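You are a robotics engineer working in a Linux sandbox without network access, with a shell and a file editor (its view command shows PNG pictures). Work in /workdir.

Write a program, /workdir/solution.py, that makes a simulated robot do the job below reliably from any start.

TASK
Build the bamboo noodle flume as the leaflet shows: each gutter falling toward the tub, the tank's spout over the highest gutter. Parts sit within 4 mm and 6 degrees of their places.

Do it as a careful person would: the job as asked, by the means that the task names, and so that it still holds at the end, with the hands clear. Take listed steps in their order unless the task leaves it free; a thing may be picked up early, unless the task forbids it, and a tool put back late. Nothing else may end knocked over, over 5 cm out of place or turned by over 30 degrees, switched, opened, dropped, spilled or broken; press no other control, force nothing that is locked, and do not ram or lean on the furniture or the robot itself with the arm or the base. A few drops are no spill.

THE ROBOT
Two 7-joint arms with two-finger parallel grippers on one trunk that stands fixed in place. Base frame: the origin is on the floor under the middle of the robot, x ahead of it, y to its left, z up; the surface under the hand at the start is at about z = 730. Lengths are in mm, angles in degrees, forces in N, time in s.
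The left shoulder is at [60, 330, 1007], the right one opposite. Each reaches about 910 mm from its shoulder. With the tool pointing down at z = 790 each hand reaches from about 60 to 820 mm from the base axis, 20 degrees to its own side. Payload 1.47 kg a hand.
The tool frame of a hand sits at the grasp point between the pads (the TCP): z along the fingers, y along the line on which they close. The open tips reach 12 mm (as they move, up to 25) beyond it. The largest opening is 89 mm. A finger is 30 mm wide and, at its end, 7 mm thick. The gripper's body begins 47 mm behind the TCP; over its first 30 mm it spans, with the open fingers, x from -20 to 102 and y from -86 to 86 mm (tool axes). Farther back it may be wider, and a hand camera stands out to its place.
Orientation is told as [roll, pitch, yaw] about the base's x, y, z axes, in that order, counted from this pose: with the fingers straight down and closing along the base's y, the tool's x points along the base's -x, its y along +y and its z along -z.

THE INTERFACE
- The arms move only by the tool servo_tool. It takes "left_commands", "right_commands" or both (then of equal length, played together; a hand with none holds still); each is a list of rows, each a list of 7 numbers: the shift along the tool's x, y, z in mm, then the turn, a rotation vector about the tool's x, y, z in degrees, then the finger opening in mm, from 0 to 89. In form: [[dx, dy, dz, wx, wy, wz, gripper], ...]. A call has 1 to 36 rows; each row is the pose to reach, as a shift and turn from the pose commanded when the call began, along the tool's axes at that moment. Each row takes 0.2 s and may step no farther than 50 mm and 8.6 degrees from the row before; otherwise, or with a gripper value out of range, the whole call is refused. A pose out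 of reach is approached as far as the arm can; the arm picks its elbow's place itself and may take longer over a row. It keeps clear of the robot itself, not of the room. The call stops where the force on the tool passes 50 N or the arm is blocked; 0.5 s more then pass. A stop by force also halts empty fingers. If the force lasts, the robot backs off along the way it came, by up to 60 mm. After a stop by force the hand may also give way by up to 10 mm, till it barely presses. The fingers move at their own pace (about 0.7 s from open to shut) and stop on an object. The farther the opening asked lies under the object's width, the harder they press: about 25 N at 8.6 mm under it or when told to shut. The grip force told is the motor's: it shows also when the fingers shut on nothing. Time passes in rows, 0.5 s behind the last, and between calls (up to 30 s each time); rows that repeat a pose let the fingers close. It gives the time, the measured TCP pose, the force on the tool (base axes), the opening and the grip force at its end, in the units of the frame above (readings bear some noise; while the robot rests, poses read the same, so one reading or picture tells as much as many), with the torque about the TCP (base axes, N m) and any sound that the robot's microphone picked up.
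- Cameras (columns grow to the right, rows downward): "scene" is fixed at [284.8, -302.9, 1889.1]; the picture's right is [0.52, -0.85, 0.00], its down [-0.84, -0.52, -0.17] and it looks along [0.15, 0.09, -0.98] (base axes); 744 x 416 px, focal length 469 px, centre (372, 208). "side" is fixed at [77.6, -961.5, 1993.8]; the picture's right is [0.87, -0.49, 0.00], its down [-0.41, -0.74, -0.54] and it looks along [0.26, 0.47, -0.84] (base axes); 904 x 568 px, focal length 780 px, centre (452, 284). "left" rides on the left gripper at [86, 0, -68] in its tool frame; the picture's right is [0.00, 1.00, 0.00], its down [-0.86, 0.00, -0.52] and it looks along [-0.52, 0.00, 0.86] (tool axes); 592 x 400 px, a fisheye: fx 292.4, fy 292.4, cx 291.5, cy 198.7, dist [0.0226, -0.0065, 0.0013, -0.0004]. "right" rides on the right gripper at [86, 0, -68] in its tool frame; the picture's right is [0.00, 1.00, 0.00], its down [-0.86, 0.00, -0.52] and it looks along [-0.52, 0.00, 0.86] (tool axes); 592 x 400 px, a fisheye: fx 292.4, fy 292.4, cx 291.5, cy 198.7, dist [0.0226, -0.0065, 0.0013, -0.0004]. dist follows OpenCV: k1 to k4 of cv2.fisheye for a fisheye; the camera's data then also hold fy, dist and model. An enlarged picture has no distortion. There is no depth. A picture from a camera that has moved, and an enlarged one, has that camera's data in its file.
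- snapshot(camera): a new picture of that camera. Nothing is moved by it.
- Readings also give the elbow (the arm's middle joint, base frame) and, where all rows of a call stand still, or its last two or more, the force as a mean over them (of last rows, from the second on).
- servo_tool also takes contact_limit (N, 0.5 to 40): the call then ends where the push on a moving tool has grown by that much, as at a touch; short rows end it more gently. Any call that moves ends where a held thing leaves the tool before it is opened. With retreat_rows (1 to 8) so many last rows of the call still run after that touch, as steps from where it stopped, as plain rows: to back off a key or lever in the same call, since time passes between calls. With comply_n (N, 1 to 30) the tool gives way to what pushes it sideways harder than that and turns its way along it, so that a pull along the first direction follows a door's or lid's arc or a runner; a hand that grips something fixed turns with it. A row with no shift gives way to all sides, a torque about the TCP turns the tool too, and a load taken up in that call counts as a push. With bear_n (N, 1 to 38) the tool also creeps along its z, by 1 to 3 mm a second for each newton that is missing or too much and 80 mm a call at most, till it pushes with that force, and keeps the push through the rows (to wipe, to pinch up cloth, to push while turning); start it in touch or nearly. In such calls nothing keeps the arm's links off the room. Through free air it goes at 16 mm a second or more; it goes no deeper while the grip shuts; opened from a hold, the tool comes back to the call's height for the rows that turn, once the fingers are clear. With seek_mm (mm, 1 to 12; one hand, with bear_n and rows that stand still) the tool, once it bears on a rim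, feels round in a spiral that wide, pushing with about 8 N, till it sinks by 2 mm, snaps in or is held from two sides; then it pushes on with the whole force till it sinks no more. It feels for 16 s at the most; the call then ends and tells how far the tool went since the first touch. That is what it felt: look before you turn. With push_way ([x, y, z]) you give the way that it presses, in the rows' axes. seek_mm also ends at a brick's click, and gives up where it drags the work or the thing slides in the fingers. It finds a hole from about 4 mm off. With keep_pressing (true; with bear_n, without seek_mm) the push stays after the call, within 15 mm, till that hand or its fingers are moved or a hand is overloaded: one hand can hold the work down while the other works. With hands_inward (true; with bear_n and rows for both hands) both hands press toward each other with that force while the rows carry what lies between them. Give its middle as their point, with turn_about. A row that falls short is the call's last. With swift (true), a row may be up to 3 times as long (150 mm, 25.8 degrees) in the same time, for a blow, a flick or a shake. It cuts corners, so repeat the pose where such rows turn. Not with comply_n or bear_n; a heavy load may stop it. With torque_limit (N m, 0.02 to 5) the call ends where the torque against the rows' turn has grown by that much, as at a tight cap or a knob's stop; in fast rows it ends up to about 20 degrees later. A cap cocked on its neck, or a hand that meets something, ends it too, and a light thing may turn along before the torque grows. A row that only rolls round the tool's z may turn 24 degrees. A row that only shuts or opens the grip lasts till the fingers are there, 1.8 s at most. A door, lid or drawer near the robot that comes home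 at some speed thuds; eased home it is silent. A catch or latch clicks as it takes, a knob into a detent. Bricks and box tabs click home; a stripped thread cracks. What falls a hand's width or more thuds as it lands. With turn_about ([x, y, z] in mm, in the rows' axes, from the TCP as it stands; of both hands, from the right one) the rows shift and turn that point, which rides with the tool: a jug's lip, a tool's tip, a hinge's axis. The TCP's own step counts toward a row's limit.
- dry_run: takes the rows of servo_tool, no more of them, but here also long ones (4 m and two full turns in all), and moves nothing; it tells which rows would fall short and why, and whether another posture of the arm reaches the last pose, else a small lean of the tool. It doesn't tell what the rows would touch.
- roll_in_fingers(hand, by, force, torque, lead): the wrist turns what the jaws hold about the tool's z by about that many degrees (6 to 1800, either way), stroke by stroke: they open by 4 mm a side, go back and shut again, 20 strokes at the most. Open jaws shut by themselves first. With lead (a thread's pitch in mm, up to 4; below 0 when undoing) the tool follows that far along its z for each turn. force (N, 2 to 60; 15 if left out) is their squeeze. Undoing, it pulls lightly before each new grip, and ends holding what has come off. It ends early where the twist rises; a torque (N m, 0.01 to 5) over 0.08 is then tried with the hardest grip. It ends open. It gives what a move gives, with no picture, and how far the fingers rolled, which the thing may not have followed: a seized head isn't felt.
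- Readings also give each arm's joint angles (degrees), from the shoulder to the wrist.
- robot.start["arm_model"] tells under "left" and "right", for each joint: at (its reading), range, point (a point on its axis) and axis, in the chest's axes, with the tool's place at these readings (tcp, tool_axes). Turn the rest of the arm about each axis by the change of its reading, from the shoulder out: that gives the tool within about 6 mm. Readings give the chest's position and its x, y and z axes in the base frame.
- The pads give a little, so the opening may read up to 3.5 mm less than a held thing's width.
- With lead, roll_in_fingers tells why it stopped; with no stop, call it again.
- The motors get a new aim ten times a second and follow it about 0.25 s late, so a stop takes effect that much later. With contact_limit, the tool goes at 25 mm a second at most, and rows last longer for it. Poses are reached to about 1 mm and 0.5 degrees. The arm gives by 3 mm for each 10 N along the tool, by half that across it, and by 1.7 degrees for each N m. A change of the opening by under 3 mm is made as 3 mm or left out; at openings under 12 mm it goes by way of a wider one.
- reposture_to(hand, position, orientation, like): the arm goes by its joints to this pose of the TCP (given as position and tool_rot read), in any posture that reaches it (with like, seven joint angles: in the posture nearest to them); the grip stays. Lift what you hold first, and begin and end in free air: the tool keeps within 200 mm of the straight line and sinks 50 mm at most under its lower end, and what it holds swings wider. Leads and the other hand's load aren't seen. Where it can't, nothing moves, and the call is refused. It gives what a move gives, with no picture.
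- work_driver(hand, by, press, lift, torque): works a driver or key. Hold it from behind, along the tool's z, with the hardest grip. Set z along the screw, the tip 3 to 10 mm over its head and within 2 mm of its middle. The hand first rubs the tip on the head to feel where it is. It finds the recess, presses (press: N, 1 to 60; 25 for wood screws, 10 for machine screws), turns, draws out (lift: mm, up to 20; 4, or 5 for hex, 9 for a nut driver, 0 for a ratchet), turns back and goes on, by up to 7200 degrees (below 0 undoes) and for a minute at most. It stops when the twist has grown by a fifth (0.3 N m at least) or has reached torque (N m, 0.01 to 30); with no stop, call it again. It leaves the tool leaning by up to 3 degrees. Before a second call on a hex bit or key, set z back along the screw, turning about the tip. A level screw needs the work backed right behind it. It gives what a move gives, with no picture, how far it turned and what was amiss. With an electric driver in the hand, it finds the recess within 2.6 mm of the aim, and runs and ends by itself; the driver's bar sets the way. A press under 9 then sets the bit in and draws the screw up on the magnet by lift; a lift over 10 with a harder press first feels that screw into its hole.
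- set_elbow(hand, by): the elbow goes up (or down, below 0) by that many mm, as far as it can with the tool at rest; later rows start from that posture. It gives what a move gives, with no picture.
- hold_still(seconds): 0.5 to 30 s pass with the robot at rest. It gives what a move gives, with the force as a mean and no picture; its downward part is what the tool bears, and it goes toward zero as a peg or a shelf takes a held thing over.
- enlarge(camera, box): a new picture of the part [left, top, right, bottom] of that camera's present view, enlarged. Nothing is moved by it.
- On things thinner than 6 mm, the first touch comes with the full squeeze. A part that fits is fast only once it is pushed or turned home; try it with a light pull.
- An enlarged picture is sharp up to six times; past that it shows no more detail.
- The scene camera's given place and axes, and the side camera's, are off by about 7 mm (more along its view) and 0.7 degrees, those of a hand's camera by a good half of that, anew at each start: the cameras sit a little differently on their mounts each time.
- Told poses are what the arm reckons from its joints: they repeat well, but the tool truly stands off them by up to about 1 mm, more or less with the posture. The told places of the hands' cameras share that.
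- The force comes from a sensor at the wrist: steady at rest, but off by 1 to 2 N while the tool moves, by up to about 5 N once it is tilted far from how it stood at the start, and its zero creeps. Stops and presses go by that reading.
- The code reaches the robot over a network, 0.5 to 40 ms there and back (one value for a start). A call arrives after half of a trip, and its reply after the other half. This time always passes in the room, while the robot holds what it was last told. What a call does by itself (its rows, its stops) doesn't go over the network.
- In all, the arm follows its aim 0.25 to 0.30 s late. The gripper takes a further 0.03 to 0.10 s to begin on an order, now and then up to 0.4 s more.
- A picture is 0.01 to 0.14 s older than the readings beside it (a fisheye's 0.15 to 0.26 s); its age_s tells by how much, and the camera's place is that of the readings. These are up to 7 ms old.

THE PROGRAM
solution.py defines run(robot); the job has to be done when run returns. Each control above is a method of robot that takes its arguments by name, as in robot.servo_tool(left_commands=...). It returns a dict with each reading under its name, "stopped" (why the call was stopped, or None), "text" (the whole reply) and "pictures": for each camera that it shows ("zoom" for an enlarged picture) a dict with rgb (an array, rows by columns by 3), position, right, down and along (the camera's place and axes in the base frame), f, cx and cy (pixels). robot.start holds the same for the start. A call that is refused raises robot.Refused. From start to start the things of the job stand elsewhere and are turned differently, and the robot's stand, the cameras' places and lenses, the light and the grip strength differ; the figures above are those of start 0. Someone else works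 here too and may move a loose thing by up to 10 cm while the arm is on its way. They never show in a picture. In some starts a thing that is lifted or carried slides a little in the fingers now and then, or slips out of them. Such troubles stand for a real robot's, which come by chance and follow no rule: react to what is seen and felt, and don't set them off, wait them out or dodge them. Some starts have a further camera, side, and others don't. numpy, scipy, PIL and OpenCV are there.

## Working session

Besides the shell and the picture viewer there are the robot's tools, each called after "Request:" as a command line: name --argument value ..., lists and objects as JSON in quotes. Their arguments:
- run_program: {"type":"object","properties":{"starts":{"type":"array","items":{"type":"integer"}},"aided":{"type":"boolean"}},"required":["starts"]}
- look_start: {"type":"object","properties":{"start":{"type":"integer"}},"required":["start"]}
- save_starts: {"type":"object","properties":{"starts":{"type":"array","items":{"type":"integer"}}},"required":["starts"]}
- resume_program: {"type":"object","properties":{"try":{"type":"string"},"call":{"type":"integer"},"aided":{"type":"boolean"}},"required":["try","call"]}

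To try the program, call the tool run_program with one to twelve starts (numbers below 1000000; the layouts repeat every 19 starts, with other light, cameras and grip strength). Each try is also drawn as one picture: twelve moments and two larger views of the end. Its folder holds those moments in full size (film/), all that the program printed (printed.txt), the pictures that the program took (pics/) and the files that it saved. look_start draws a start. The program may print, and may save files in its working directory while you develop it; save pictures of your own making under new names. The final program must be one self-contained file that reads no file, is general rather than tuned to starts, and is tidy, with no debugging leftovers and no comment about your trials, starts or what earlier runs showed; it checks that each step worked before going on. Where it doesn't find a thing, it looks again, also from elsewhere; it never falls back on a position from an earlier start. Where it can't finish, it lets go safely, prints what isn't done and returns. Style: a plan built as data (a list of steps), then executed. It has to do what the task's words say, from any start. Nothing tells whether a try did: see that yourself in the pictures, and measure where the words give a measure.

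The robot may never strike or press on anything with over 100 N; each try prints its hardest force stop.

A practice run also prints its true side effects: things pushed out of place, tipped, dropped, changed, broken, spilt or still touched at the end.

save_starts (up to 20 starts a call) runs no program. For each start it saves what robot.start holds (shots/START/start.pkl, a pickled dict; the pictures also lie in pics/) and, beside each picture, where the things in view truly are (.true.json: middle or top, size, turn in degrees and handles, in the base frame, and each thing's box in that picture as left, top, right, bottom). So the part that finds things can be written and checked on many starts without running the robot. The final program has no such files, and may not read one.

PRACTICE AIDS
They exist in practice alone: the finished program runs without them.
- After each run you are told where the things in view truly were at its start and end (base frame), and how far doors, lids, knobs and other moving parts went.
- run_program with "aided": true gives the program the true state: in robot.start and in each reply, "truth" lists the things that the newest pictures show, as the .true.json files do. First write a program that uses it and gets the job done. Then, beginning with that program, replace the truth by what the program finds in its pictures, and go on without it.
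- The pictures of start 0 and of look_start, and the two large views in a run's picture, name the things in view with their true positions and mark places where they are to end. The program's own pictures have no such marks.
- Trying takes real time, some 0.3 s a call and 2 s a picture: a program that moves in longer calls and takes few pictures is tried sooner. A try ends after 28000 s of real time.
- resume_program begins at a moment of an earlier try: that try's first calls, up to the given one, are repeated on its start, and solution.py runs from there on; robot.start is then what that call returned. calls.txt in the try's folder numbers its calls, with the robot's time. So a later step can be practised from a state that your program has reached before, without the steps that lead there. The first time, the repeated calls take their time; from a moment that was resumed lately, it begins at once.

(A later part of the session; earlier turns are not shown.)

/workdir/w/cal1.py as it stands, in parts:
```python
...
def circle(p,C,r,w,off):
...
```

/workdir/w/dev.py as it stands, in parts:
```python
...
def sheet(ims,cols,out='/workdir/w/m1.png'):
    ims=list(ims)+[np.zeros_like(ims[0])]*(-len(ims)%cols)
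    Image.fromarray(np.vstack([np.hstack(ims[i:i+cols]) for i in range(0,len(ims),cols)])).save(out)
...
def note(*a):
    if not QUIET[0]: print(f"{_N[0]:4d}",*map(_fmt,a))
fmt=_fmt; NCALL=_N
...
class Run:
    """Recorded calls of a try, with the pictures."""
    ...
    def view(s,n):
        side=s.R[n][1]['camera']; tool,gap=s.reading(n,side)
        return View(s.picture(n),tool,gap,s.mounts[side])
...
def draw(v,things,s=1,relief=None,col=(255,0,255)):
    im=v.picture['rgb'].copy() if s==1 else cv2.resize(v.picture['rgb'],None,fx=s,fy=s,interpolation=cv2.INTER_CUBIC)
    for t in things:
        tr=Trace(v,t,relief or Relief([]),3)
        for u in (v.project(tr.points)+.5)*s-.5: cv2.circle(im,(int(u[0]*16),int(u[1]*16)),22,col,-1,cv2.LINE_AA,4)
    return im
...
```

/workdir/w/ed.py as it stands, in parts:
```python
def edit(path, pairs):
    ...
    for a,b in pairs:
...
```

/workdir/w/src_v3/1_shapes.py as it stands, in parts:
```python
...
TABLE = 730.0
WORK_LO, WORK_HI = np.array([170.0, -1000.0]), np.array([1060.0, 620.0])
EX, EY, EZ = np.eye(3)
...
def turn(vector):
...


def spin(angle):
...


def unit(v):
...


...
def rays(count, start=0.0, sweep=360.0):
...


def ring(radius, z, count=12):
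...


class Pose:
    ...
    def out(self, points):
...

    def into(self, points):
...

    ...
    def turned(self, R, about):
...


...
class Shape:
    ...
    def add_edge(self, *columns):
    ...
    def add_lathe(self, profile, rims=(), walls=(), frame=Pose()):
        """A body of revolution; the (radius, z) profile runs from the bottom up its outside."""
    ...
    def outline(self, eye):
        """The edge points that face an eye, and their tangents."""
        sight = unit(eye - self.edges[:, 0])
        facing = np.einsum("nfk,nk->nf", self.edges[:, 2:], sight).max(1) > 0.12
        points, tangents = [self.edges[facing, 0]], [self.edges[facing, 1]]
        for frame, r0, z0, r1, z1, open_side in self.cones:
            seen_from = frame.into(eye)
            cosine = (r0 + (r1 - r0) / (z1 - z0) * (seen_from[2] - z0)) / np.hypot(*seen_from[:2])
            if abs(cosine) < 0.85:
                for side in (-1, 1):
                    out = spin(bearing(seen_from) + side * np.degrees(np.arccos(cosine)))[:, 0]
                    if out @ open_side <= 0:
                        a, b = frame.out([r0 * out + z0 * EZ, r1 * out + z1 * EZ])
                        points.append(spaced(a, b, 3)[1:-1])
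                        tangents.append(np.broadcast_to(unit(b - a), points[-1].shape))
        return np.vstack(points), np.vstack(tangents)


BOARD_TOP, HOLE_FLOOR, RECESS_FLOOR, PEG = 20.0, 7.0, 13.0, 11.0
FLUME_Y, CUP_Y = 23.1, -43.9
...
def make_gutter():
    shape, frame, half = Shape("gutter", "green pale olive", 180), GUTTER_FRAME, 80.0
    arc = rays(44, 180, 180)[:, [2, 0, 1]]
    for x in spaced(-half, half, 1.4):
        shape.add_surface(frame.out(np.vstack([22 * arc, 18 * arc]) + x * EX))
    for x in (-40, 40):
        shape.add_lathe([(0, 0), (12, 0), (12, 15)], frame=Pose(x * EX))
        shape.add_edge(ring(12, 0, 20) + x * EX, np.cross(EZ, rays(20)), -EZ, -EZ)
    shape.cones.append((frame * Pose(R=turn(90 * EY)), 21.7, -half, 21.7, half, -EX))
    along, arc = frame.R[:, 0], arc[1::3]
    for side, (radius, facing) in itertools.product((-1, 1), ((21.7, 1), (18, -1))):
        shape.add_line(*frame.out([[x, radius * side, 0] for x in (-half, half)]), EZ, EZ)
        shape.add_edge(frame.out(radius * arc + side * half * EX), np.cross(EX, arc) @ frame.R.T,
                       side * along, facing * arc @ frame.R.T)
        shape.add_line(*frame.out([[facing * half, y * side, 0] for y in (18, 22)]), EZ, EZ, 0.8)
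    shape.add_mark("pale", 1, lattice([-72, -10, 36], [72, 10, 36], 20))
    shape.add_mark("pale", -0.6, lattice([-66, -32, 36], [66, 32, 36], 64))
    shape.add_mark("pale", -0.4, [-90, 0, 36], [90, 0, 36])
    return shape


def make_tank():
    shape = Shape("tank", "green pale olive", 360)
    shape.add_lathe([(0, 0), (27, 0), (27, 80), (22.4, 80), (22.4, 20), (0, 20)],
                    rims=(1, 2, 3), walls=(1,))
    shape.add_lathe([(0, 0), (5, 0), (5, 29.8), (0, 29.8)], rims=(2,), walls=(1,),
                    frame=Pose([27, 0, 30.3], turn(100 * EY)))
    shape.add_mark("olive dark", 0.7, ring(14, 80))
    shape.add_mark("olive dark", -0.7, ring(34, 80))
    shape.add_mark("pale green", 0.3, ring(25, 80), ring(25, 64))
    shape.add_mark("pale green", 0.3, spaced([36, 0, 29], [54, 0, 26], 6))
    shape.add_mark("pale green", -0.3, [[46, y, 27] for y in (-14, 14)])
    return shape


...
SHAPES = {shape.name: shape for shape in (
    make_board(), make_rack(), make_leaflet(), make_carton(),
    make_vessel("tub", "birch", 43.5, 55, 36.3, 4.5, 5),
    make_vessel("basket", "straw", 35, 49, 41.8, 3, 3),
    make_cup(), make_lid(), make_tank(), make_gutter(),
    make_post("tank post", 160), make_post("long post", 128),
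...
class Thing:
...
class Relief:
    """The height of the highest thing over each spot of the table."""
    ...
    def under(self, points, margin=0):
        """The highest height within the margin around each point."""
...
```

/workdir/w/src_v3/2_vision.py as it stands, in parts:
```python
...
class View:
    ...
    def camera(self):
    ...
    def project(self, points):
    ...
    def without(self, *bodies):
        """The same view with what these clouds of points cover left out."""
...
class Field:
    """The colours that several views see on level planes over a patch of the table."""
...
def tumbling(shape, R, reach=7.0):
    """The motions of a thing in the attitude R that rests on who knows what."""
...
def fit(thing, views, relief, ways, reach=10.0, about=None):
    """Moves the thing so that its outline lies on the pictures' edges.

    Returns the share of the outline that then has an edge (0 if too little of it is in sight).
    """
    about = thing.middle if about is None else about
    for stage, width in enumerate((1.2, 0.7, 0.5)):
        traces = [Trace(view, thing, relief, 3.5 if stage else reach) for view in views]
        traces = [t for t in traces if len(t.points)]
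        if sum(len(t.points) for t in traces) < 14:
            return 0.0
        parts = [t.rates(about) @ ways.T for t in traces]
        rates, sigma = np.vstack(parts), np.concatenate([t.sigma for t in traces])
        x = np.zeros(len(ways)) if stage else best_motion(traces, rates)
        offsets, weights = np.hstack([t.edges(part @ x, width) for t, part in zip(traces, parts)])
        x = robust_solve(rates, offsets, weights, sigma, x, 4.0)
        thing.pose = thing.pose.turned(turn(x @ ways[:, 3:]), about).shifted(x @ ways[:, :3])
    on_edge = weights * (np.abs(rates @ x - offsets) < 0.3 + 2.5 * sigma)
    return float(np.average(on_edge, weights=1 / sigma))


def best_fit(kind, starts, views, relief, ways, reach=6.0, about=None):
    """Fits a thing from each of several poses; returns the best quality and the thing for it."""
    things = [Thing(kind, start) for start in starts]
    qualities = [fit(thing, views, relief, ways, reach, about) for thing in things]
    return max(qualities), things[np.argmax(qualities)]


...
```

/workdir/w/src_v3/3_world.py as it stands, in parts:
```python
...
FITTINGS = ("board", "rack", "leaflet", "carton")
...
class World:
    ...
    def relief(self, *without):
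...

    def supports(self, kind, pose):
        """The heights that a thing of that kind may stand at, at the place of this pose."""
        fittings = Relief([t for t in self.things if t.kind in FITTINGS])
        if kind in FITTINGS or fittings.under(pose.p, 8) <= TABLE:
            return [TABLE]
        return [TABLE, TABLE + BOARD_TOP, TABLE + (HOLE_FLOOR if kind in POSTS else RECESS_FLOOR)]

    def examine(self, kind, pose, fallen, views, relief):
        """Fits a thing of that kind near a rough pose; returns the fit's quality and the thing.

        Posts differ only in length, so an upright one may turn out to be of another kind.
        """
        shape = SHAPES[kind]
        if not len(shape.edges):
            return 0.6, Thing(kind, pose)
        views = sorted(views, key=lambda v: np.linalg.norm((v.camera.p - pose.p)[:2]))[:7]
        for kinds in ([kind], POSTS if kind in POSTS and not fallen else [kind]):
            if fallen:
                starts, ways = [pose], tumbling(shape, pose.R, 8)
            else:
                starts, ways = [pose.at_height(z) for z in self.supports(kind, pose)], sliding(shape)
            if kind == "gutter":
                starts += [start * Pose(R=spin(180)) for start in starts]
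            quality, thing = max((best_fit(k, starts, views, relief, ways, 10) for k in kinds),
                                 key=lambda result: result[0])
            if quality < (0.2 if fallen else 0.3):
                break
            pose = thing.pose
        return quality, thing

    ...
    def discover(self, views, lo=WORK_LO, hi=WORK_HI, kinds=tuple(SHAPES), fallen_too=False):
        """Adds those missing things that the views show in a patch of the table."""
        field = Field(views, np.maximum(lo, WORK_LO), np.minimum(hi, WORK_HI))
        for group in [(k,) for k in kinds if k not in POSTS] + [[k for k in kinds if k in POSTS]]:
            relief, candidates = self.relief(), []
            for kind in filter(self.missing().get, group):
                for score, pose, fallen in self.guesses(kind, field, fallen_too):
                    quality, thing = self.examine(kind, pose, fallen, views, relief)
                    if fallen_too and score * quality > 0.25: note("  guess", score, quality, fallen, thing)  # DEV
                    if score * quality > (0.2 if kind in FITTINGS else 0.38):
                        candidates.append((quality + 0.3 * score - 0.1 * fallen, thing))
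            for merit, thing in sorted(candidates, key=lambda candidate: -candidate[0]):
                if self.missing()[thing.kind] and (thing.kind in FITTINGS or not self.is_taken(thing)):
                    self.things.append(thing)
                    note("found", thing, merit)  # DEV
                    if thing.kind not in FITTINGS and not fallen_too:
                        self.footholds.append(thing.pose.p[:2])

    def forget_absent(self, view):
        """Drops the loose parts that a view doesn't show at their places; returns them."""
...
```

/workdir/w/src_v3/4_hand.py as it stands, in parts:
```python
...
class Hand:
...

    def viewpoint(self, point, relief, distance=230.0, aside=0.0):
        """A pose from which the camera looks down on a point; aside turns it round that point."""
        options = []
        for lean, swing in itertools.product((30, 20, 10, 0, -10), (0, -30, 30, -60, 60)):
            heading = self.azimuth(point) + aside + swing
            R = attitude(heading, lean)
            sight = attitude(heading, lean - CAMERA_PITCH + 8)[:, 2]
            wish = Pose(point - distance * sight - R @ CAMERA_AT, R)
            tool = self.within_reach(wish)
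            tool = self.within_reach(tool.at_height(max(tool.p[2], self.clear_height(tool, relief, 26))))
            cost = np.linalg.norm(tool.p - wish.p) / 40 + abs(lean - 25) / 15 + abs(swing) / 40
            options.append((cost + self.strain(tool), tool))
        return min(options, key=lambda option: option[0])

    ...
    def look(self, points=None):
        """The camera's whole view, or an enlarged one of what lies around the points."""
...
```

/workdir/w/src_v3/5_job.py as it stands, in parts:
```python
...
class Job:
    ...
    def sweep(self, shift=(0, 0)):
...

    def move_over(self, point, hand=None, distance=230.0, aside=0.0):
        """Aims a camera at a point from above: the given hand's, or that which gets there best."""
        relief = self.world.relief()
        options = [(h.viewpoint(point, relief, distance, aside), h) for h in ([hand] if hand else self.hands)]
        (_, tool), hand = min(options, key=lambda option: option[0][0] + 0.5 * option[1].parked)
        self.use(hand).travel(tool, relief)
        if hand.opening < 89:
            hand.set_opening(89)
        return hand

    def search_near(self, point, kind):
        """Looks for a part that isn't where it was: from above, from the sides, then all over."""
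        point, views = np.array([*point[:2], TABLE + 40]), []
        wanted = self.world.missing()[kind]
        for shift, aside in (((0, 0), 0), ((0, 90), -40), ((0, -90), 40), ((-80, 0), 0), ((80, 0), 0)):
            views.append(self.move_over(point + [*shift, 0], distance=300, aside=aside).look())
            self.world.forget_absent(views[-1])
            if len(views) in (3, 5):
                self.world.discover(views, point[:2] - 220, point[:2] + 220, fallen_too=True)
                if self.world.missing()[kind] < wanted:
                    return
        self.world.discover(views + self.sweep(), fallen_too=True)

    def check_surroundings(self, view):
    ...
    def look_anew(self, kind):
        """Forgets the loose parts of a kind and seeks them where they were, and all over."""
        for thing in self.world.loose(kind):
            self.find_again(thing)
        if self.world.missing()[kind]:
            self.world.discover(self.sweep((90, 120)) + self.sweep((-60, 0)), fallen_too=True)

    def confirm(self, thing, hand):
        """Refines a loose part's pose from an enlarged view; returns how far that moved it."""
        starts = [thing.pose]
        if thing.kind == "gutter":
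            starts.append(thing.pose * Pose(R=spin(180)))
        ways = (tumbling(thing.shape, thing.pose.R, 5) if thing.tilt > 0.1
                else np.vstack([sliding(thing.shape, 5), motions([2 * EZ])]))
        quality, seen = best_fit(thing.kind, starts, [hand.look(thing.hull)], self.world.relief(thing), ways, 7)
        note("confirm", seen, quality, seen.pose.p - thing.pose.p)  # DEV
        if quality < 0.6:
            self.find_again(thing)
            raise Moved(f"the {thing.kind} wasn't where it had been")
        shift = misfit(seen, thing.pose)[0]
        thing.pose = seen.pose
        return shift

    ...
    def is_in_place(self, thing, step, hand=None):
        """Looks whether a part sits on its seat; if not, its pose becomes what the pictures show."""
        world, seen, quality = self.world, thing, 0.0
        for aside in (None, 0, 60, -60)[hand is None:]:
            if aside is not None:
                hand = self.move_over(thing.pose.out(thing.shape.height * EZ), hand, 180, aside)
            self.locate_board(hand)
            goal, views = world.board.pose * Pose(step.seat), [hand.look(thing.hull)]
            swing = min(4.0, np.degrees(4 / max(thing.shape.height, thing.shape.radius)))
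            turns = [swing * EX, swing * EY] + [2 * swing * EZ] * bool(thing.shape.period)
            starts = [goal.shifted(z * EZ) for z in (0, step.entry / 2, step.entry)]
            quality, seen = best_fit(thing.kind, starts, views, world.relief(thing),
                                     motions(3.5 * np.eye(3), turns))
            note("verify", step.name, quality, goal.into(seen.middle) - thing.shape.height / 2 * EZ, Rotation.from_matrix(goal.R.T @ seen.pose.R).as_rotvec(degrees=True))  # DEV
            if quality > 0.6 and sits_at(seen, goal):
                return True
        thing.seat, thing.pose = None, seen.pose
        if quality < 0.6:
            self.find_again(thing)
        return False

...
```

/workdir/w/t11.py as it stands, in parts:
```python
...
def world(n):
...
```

View /workdir/w/m1.png

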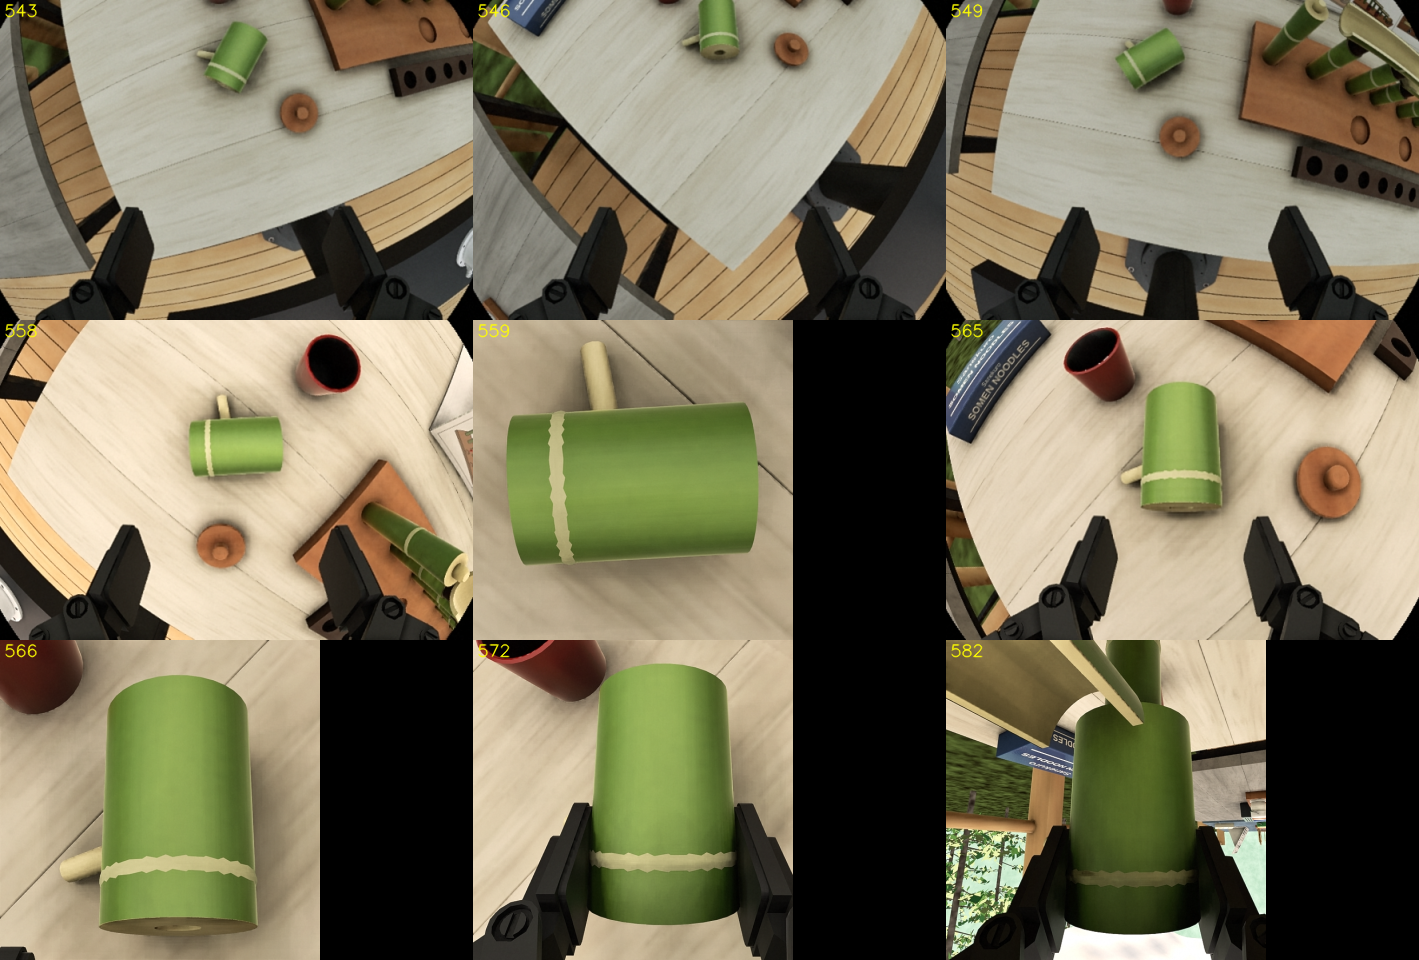

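```bash
cd /workdir && grep -h "verify basket\|verify tub" runs/013_start*/log.txt | head -40; cat > w/t12.py <<'E'
from dev import *
r=Run('013_start8'); ims=[]
B=Pose([587,-150,730],spin(-90))
for n in (656,662,668):
    v=r.view(n); t=Thing('basket',Pose([610,-391,750.3])); tub=Thing('tub',Pose([610,-390,743]))
    im=draw(v,[t],1,Relief([tub])); ims.append(cv2.resize(im,(600,600)))
r=Run('013_start7')
for n in (707,713,834):
    v=r.view(n); t=Thing('basket',Pose([660,-541,750.3])); tub=Thing('tub',Pose([660,-540,743]))
    im=draw(v,[t],1,Relief([tub])); ims.append(cv2.resize(im,(600,600)))
sheet(ims,3)
E
cd w && OMP_NUM_THREADS=1 python3 t12.py
```

```text
 103 verify tub 0.97 [-1.1 -0.3 0.1] [-0.0 0.1 -0.0]
 137 verify basket 0.96 [-1.3 0.8 1.6] [0.1 0.0 0.0]
 698 verify basket 1.00 [-0.5 0.5 2.3] [-0.6 -2.8 -0.0]
 103 verify tub 1.00 [0.6 0.2 -0.4] [-0.0 0.1 0.0]
 138 verify basket 0.94 [-1.1 0.2 1.6] [0.1 0.1 0.0]
 766 verify basket 1.00 [-0.5 -0.3 1.5] [-2.6 -4.0 -0.0]
 772 verify basket 0.97 [-1.9 0.1 3.2] [1.5 4.9 0.0]
 778 verify basket 1.00 [-1.2 0.2 1.3] [0.9 -0.1 -0.0]
 105 verify tub 0.96 [0.6 -0.9 -0.0] [-0.2 0.2 0.0]
 145 verify basket 0.87 [2.0 0.8 0.0] [-0.8 1.2 -0.0]
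 724 verify basket 0.99 [1.6 1.8 5.2] [2.2 0.4 0.0]
 730 verify basket 1.00 [2.7 1.1 0.7] [-1.3 -2.8 -0.0]
 101 verify tub 1.00 [0.8 0.2 -0.0] [-0.1 0.2 0.0]
 141 verify basket 0.95 [-1.6 0.0 1.4] [0.0 0.1 0.0]
 707 verify basket 1.00 [-1.2 -0.1 1.3] [-1.4 -2.3 0.0]
 103 verify tub 1.00 [0.5 0.0 0.0] [-0.1 0.0 -0.0]
 140 verify basket 0.94 [1.1 -0.2 1.5] [-0.1 -0.1 -0.0]
 707 verify basket 1.00 [0.7 0.9 7.6] [-1.1 -1.0 0.0]
 713 verify basket 1.00 [0.4 -0.9 2.7] [-2.1 4.0 0.0]
 719 verify basket 1.00 [1.2 -0.3 2.0] [-2.0 -0.9 -0.0]
 834 verify basket 1.00 [0.7 0.8 7.5] [-1.3 -1.2 0.0]
 840 verify basket 1.00 [-0.5 0.7 7.5] [-0.6 0.0 0.0]
 846 verify basket 1.00 [1.1 -0.3 2.0] [-1.7 -0.4 -0.0]
 101 verify tub 1.00 [0.2 -0.1 -0.4] [-0.1 0.1 0.0]
 135 verify basket 0.86 [1.3 0.8 0.1] [-1.0 0.9 -0.0]
 656 verify basket 0.96 [0.9 2.3 4.3] [3.9 3.0 0.0]
 662 verify basket 1.00 [1.8 0.5 1.7] [-4.8 -0.7 0.1]
 668 verify basket 1.00 [1.5 -0.1 3.3] [-5.6 -3.7 0.1]
 741 verify basket 0.92 [1.0 -0.1 1.2] [0.1 -0.2 -0.0]
 748 verify basket 1.00 [0.6 0.0 1.2] [0.3 0.1 -0.0]
```

View /workdir/w/m1.png

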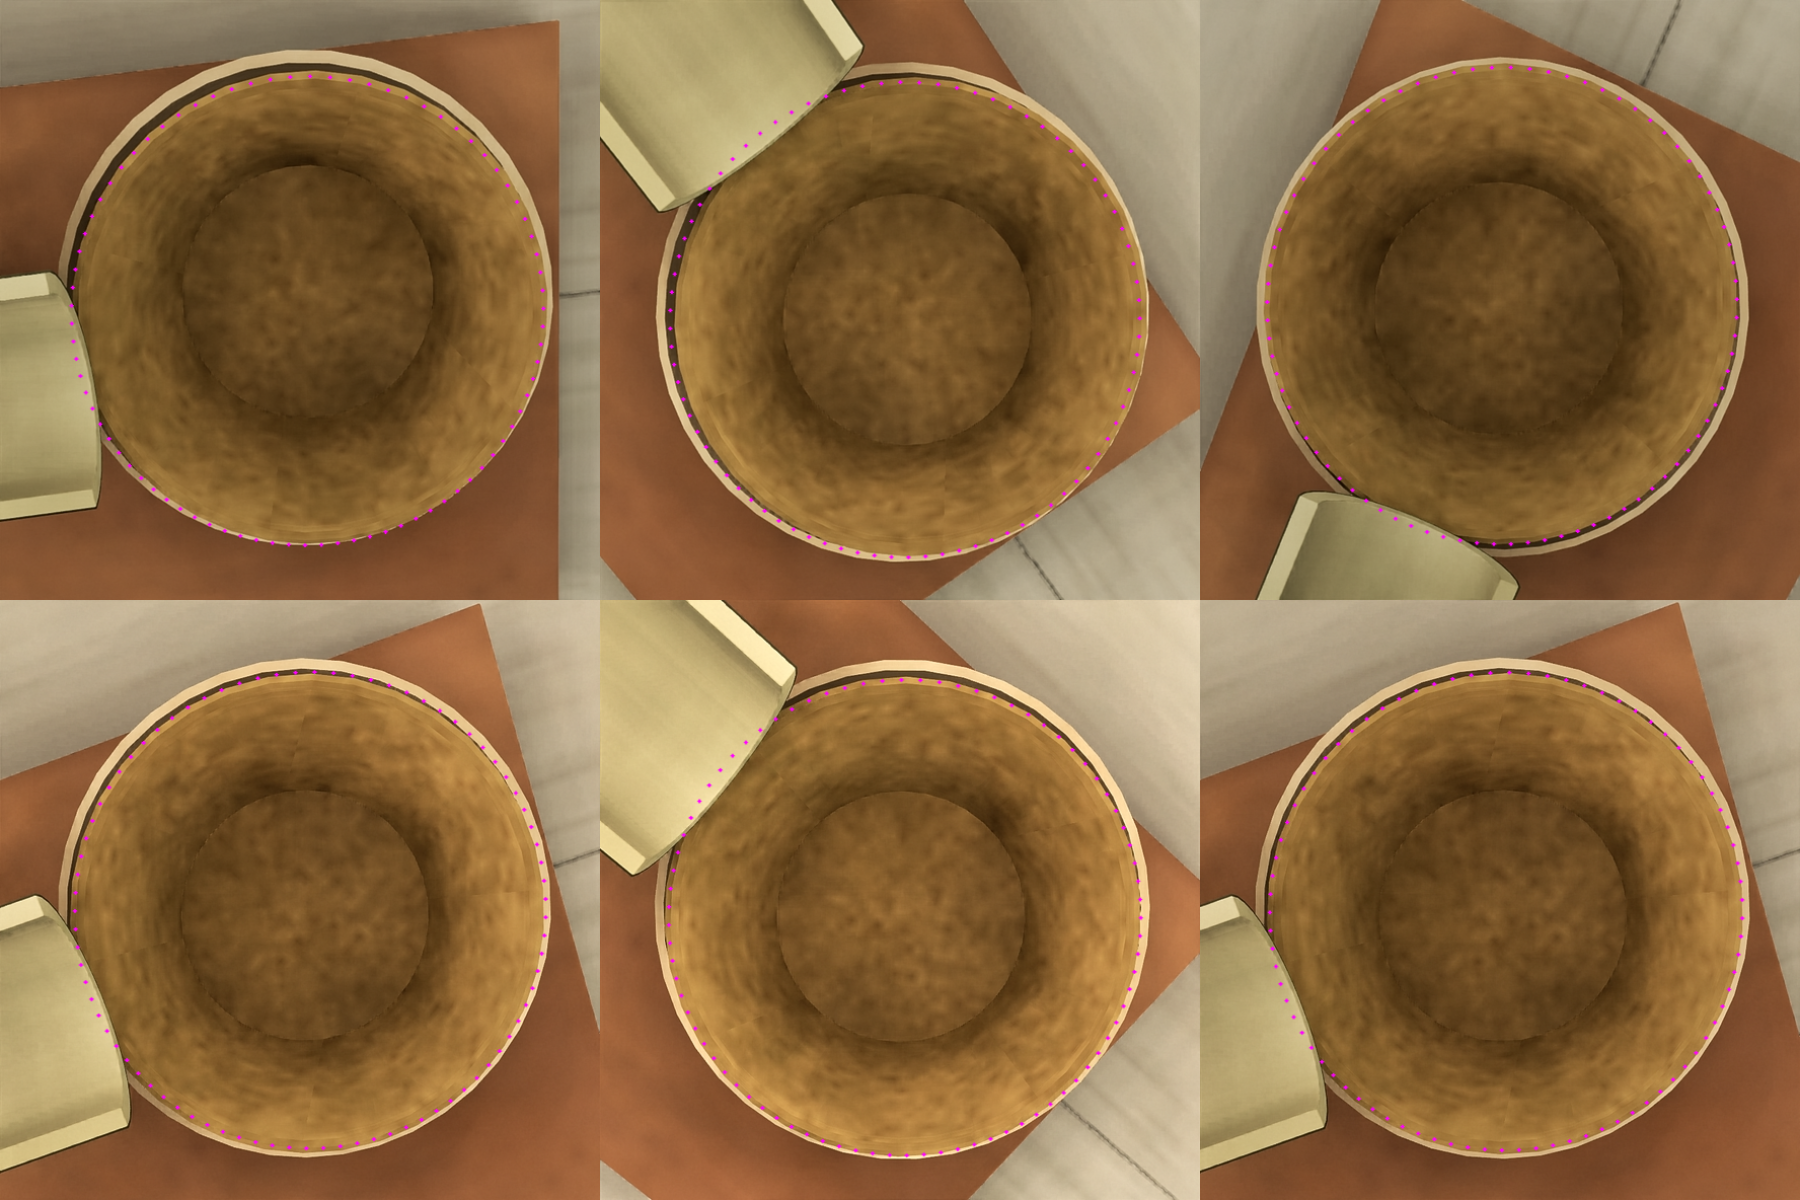

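```bash
cd /workdir && cat > w/t13.py <<'E'
from dev import *
r=Run('013_start7'); V=[r.view(559),r.view(566)]
t=Thing('tank',Pose([638.6,117.3,757.6])); 
# rough: axis horizontal, foot at (582,174)
best=None
ax=unit([638-582.4,117-174.2,0])
R0=np.transpose([EZ,np.cross(ax,EZ),ax])
starts=[Pose([582.4,174.2,757],R0@spin(a)) for a in range(0,360,15)]
q,t=best_fit('tank',starts,V,Relief([]),tumbling(SHAPES['tank'],R0,6),7)
print(q,fmt(t),t.pose.R)
sh=SHAPES['tank']
ims=[draw(v,[t]) for v in V]
for v,im in zip(V,ims):
    for z,c in ((12,(255,0,0)),(14,(0,0,255)),(16,(0,0,0)),(18,(0,255,255))):
        P=t.pose.out(ring(27,z,60)); N=(P-t.pose.out([0,0,z])); P=P[((v.camera.p-P)*N).sum(1)>0]
        for u in v.project(P): cv2.circle(im,(int(u[0]+.5),int(u[1]+.5)),1,c,-1)
    for rr in (6,8):
        for u in v.project(t.pose.out(ring(rr,0,24))): cv2.circle(im,(int(u[0]+.5),int(u[1]+.5)),1,(255,0,0),-1)
sheet([cv2.resize(i,(int(i.shape[1]*800/i.shape[0]),800))[:,:700] if i.shape[1]*800/i.shape[0]>=700 else np.pad(cv2.resize(i,(int(i.shape[1]*800/i.shape[0]),800)),((0,0),(0,700-int(i.shape[1]*800/i.shape[0])),(0,0))) for i in ims],2)
E
cd w && OMP_NUM_THREADS=1 python3 t13.py
```

```text
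0.8055797738094203 <tank [583.0 174.9 757.8] y-140.9 t90> [[-0.07  0.71  0.7 ]
 [-0.05  0.7  -0.72]
 [-1.   -0.08 -0.01]]
```

View /workdir/w/m1.png

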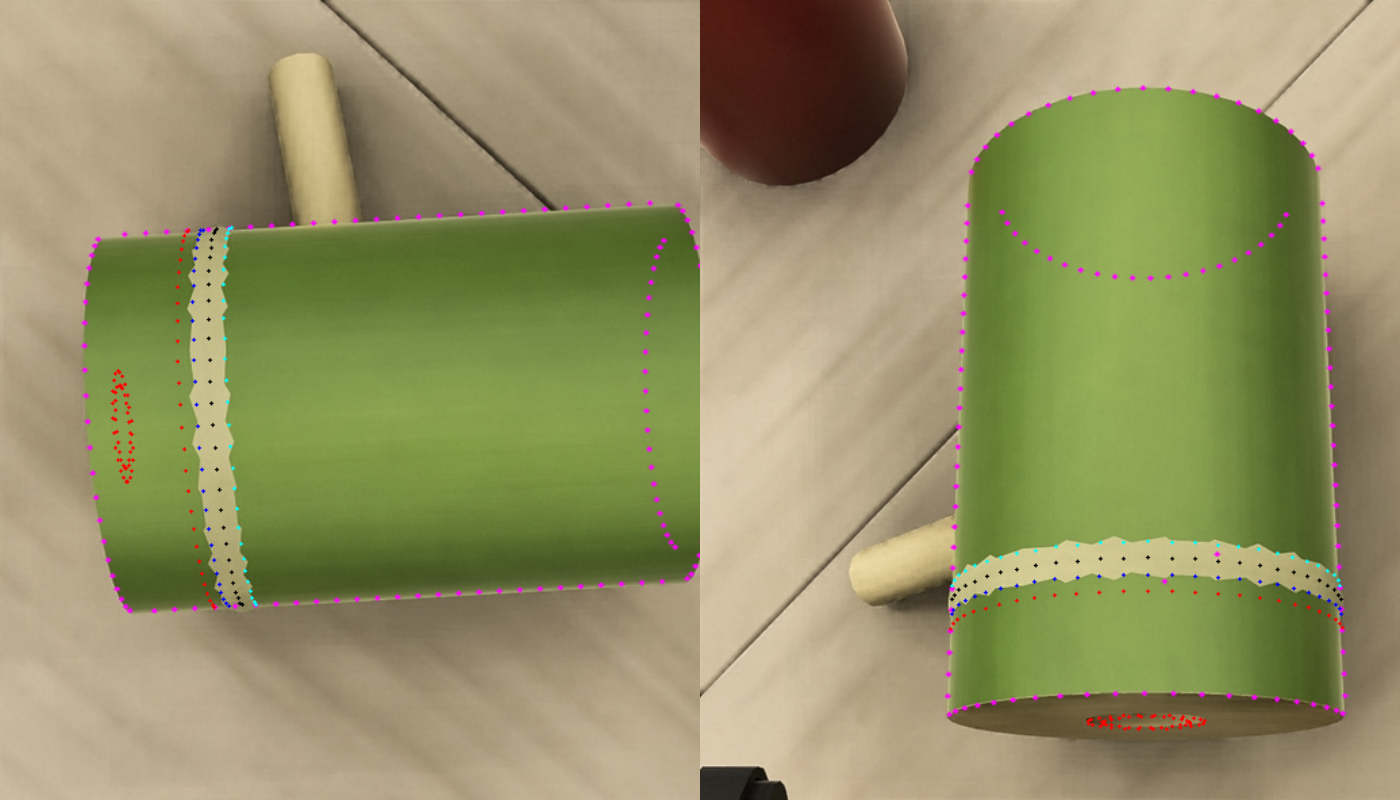

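```bash
cd /workdir/w && cat > e1.py <<'E'
from ed import *
edit('1_shapes.py',[
('''        return np.vstack(points), np.vstack(tangents)


BOARD_TOP''','''        points, tangents = np.vstack(points), np.vstack(tangents)
        in_sight = ~self.hides(points, eye)
        return points[in_sight], tangents[in_sight]

    def hides(self, points, eye):
        """Which of the points lie behind its own round walls."""
        hidden = np.zeros(len(points), bool)
        on_the_way = points + np.arange(2.0, 110.0, 3.0)[:, None, None] * unit(eye - points)
        for frame, r0, z0, r1, z1, open_side in self.cones:
            q = frame.into(on_the_way)
            inside = np.hypot(q[..., 0], q[..., 1]) < np.interp(q[..., 2], [z0, z1], [r0, r1]) - 0.8
            beside = (q[..., 2] > z0) & (q[..., 2] < z1) & (q @ open_side <= 0)
            hidden |= ((inside[1:] != inside[:-1]) & beside[1:] & beside[:-1]).any(0)
        return hidden

    def lookalikes(self, pose, fallen=False):
        """The pose, and those others in which it shows much the same outline."""
        spins = {0: [0], 180: [0, 180], 360: range(0, 360, 15) if fallen else [0]}[self.period]
        flips = [0, 180] if fallen and self.period != 180 else [0]
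        return [pose * Pose().turned(turn(flip * EX) @ spin(angle), self.height / 2 * EZ)
                for flip in flips for angle in spins]


BOARD_TOP'''),
('''        shape.add_lathe([(0, 0), (12, 0), (12, 15)], frame=Pose(x * EX))
        shape.add_edge(ring(12, 0, 20) + x * EX, np.cross(EZ, rays(20)), -EZ, -EZ)
''','''        shape.add_lathe([(0, 0), (12, 0), (12, 15 - x / 15)], rims=(1,), walls=(1,), frame=Pose(x * EX))
'''),
('''    shape.add_lathe([(0, 0), (27, 0), (27, 80), (22.4, 80), (22.4, 20), (0, 20)],
                    rims=(1, 2, 3), walls=(1,))
''','''    shape.add_lathe([(0, 0), (27, 0), (27, 14), (27, 18), (27, 80), (22.4, 80), (22.4, 20), (0, 20)],
                    rims=(1, 2, 3, 4, 5), walls=(1, 2, 3))
'''),
])
edit('2_vision.py',[
('''    Returns the share of the outline that then has an edge (0 if too little of it is in sight).
    """''','''    Returns the share of the outline that then has an edge (0 if too little of it is in sight),
    and the evidence: by how much the outline with an edge outweighs that without.
    """'''),
('''< 14:
            return 0.0
''','''< 14:
            return 0.0, -np.inf
'''),
('''    return float(np.average(on_edge, weights=1 / sigma))
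''','''    return float(np.average(on_edge, weights=1 / sigma)), float(((on_edge - 0.4) / sigma).sum())
'''),
('''    """Fits a thing from each of several poses; returns the best quality and the thing for it."""
    things = [Thing(kind, start) for start in starts]
    qualities = [fit(thing, views, relief, ways, reach, about) for thing in things]
    return max(qualities), things[np.argmax(qualities)]
''','''    """Fits a thing from each of several poses, of which the first is the likeliest; returns the
    quality and the thing for the fit with the most evidence."""
    things = [Thing(kind, start) for start in starts]
    qualities, evidence = np.transpose([fit(thing, views, relief, ways, reach, about) for thing in things])
    evidence[0] *= 1.05
    return qualities[evidence.argmax()], things[evidence.argmax()]
'''),
])
edit('3_world.py',[
('''    def supports(self, kind, pose):''','''    def could_rest(self, thing):
        """Whether it touches the table or known things so that they would bear it."""
        hull, middle = thing.hull, thing.middle
        contacts = np.float32(hull[hull[:, 2] < self.relief(thing).under(hull, 4) + 7, :2])
        return (len(contacts) > 0 and middle[2] > TABLE + 8
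                and cv2.pointPolygonTest(cv2.convexHull(contacts), tuple(middle[:2]), True) > -15)

    def supports(self, kind, pose):'''),
('''            if kind == "gutter":
                starts += [start * Pose(R=spin(180)) for start in starts]
''','''            starts = [other for start in starts for other in shape.lookalikes(start)]
'''),
('''                    if fallen_too and score * quality > 0.25: note("  guess", score, quality, fallen, thing)  # DEV
                    if score * quality > (0.2 if kind in FITTINGS else 0.38):
''','''                    if fallen_too and score * quality > 0.38: note("  guess", score, quality, fallen, thing, self.could_rest(thing))  # DEV
                    if fallen and not self.could_rest(thing):
                        continue
                    if score * quality > (0.2 if kind in FITTINGS else 0.38):
'''),
('''        """Adds those missing things that the views show in a patch of the table."""
        field = Field(views, np.maximum(lo, WORK_LO), np.minimum(hi, WORK_HI))
''','''        """Adds those missing things that the views show in a patch of the table; returns them."""
        field, known = Field(views, np.maximum(lo, WORK_LO), np.minimum(hi, WORK_HI)), len(self.things)
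'''),
('''                        self.footholds.append(thing.pose.p[:2])
''','''                        self.footholds.append(thing.pose.p[:2])
        return self.things[known:]
'''),
])
edit('4_hand.py',[
('''    def viewpoint(self, point, relief, distance=230.0, aside=0.0):
        """A pose from which the camera looks down on a point; aside turns it round that point."""
        options = []
        for lean, swing in itertools.product((30, 20, 10, 0, -10), (0, -30, 30, -60, 60)):
''','''    def viewpoint(self, point, relief, distance, aside, slant):
        """The cost and the pose to look down on a point at a slant; aside turns it round that point."""
        options = []
        for lean, swing in itertools.product(range(-10, 31 + slant, 10), (0, -30, 30, -60, 60)):
'''),
('''            cost = np.linalg.norm(tool.p - wish.p) / 40 + abs(lean - 25) / 15 + abs(swing) / 40
''','''            cost = np.linalg.norm(tool.p - wish.p) / 40 + abs(abs(lean - 25) - slant) / 12 + abs(swing) / 40
'''),
])
edit('5_job.py',[
('''    def move_over(self, point, hand=None, distance=230.0, aside=0.0):''','''    def move_over(self, point, hand=None, distance=230, aside=0, slant=0):'''),
('''        options = [(h.viewpoint(point, relief, distance, aside), h) for h in ([hand] if hand else self.hands)]
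''','''        options = [(h.viewpoint(point, relief, distance, aside, slant), h)
                   for h in ([hand] if hand else self.hands)]
'''),
('''    def search_near(self, point, kind):''','''    def scrutinize(self, thing):
        """Settles how a part lies by enlarged views from two sides; returns whether it is there."""
        hand, views, shape = None, [], thing.shape
        for aside in (-50, 50):
            hand = self.move_over(thing.middle, hand, 200, aside, slant=25)
            views.append(hand.look(np.vstack([thing.hull, ring(shape.radius, 0) + thing.middle])))
        for fallen in (True, False):
            starts = [pose for pose in shape.lookalikes(thing.pose, fallen)
                      if pose.out(shape.cloud)[:, 2].min() > TABLE - 12] or [thing.pose]
            quality, seen = best_fit(thing.kind, starts, views, self.world.relief(thing),
                                     tumbling(shape, thing.pose.R), 8)
            note("scrutiny", seen, quality)  # DEV
            thing.pose = seen.pose
        return quality > 0.6

    def seek(self, views, lo=WORK_LO, hi=WORK_HI):
        """Adds the missing parts that the views show, whether they stand or have fallen."""
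        for thing in self.world.discover(views, lo, hi, fallen_too=True):
            if thing.tilt > 0.1 and not self.scrutinize(thing):
                self.world.things.remove(thing)

    def search_near(self, point, kind):'''),
('''                self.world.discover(views, point[:2] - 220, point[:2] + 220, fallen_too=True)
''','''                self.seek(views, point[:2] - 220, point[:2] + 220)
'''),
('''        self.world.discover(views + self.sweep(), fallen_too=True)
''','''        self.seek(views + self.sweep())
'''),
('''            self.world.discover(self.sweep((90, 120)) + self.sweep((-60, 0)), fallen_too=True)
''','''            self.seek(self.sweep((90, 120)) + self.sweep((-60, 0)))
'''),
('''        starts = [thing.pose]
        if thing.kind == "gutter":
            starts.append(thing.pose * Pose(R=spin(180)))
        ways =''','''        starts = thing.shape.lookalikes(thing.pose)
        ways ='''),
('''hand, 180, aside)''','''hand, 180, aside, slant=25)'''),
])
E
python3 e1.py && cd .. && python3 w/build.py && cat > w/t14.py <<'E'
from dev import *
r=Run('013_start7'); V=[r.view(559),r.view(566)]
ax=-unit([638-582.4,117-174.2,0]); R0=np.transpose([EZ,np.cross(ax,EZ),ax])
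t=Thing('tank',Pose([638.6,117.3,757.6],R0@spin(50))); sh=t.shape
t0=time.time()
for fallen in (True,False):
    starts=[p for p in sh.lookalikes(t.pose,fallen) if p.out(sh.cloud)[:,2].min()>TABLE-12]
    if fallen:
        res=[]
        for p in starts:
            o=Thing('tank',p); res.append((*fit(o,V,Relief([]),tumbling(sh,t.pose.R),8),fmt(o)))
        for x in sorted(res,key=lambda x:-x[1])[:6]: print(x)
    q,t=best_fit('tank',starts,V,Relief([]),tumbling(sh,t.pose.R),8); print(q,fmt(t),len(starts),time.time()-t0)
ims=[draw(v,[t]) for v in V]
sheet([cv2.resize(i,(500,500)) for i in ims],2)
E
cd w && OMP_NUM_THREADS=1 python3 t14.py; cd ..; (OMP_NUM_THREADS=1 python3 w/t8.py 0 3 & OMP_NUM_THREADS=1 python3 w/t8.py 11 17; wait)
```

```text
1880 lines
(0.8735918767458559, 945.9233138890389, '<tank [583.0 174.9 757.9] y44.5 t91>')
(0.8971532298158149, 942.6870958407285, '<tank [583.0 174.9 757.9] y44.7 t91>')
(0.8633316719403102, 920.1734506290318, '<tank [583.0 174.9 757.9] y44.4 t91>')
(0.8852100498230183, 897.8895491140324, '<tank [583.0 174.9 757.9] y-135.6 t91>')
(0.8842069178678226, 893.7484886230682, '<tank [583.0 174.9 758.0] y-135.4 t91>')
(0.8586661361165646, 890.5033021541034, '<tank [583.0 174.9 757.9] y-135.8 t91>')
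0.8735918767458559 <tank [583.0 174.9 757.9] y44.5 t91> 34 2.9214835166931152
0.8871755012532697 <tank [583.0 174.9 757.9] y44.5 t91> 1 2.9643757343292236
runs/007_start0 missing {} wrong [] 25.7
   good [(np.float64(0.51), 'cup', [321.0, 128.0, 730.0]), (np.float64(0.67), 'medium post', [417.0, -567.0, 730.0]), (np.float64(0.68), 'medium post', [417.0, -567.0, 730.0])]
   bad [(np.float64(0.39), 'tub', [218.0, 558.0, 730.0]), (np.float64(0.44), 'tank post', [940.0, 464.0, 730.0]), (np.float64(0.56), 'cup', [313.0, -655.0, 730.0])]
runs/009_start3 missing {} wrong [] 19.2
   good [(np.float64(0.61), 'cup', [400.0, -50.0, 730.0]), (np.float64(0.73), 'medium post', [319.0, 19.0, 730.0]), (np.float64(0.74), 'medium post', [319.0, 19.0, 730.0])]
   bad [(np.float64(0.35), 'tank post', [973.0, 445.0, 730.0]), (np.float64(0.48), 'tub', [208.0, 572.0, 730.0]), (np.float64(0.54), 'cup', [383.0, -615.0, 730.0])]
runs/009_start11 missing {} wrong [] 24.8
   good [(np.float64(0.6), 'cup', [547.0, 174.0, 730.0]), (np.float64(0.75), 'medium post', [270.0, -227.0, 730.0]), (np.float64(0.75), 'medium post', [270.0, -227.0, 730.0])]
   bad [(np.float64(0.4), 'tub', [204.0, -819.0, 730.0]), (np.float64(0.42), 'short post', [257.0, -228.0, 730.0]), (np.float64(0.58), 'cup', [564.0, -598.0, 730.0])]
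runs/009_start17 missing {} wrong [] 20.2
   good [(np.float64(0.46), 'cup', [336.0, 142.0, 730.0]), (np.float64(0.66), 'tank', [681.0, 195.0, 730.0]), (np.float64(0.72), 'short post', [398.0, -305.0, 737.0])]
   bad [(np.float64(0.4), 'long post', [674.0, 190.0, 730.0]), (np.float64(0.41), 'tub', [213.0, 565.0, 730.0]), (np.float64(0.5), 'cup', [392.0, -495.0, 730.0])]
```

View /workdir/w/m1.png

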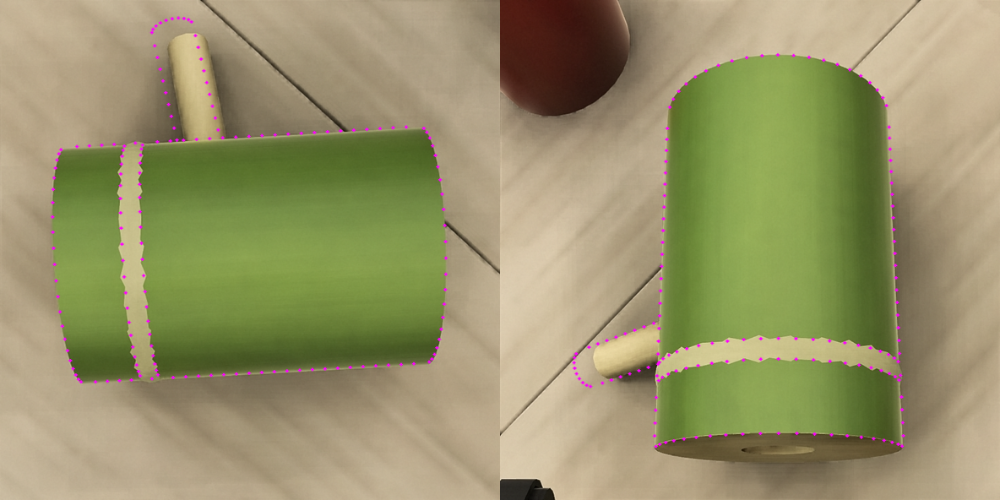

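```bash
cd /workdir && cat >> w/t14.py <<'E'
print('elev',np.degrees(np.arcsin(t.pose.R[2,0])))
for a in range(-16,17,4):
    o=Thing('tank',t.pose*Pose(R=spin(a))); e0=np.degrees(np.arcsin(o.pose.R[2,0]))
    print(a,round(e0,1),np.round(fit(o,V,Relief([]),tumbling(sh,t.pose.R),8),2),round(np.degrees(np.arcsin(o.pose.R[2,0])),1))
ims=[]
for e in (-18,-23,-28):
    for a in np.arange(-30,30,.25):
        o=Thing('tank',t.pose*Pose(R=spin(a)))
        if abs(np.degrees(np.arcsin(o.pose.R[2,0]))-e)<.2: break
    for v in V:
        im=draw(v,[o]); u=v.project(o.pose.out([42,0,28])).astype(int); im=np.pad(im,((150,150),(150,150),(0,0)))[u[1]:u[1]+300,u[0]:u[0]+300]; ims.append(cv2.resize(im,(400,400)))
sheet(ims[::2]+ims[1::2],3)
E
cd w && OMP_NUM_THREADS=1 python3 t14.py | tail -10
```

```text
elev -16.782109783974512
-16 -32.8 [  0.93 975.06] -36.7
-12 -28.8 [  0.88 935.57] -28.7
-8 -24.8 [  0.89 956.57] -25.0
-4 -20.8 [  0.88 971.9 ] -17.2
0 -16.8 [  0.88 975.52] -17.1
4 -12.8 [  0.88 975.67] -17.1
8 -8.8 [  0.86 921.  ] -12.3
12 -4.8 [  0.86 912.85] -6.8
16 -0.8 [  0.86 922.82] -12.5
```

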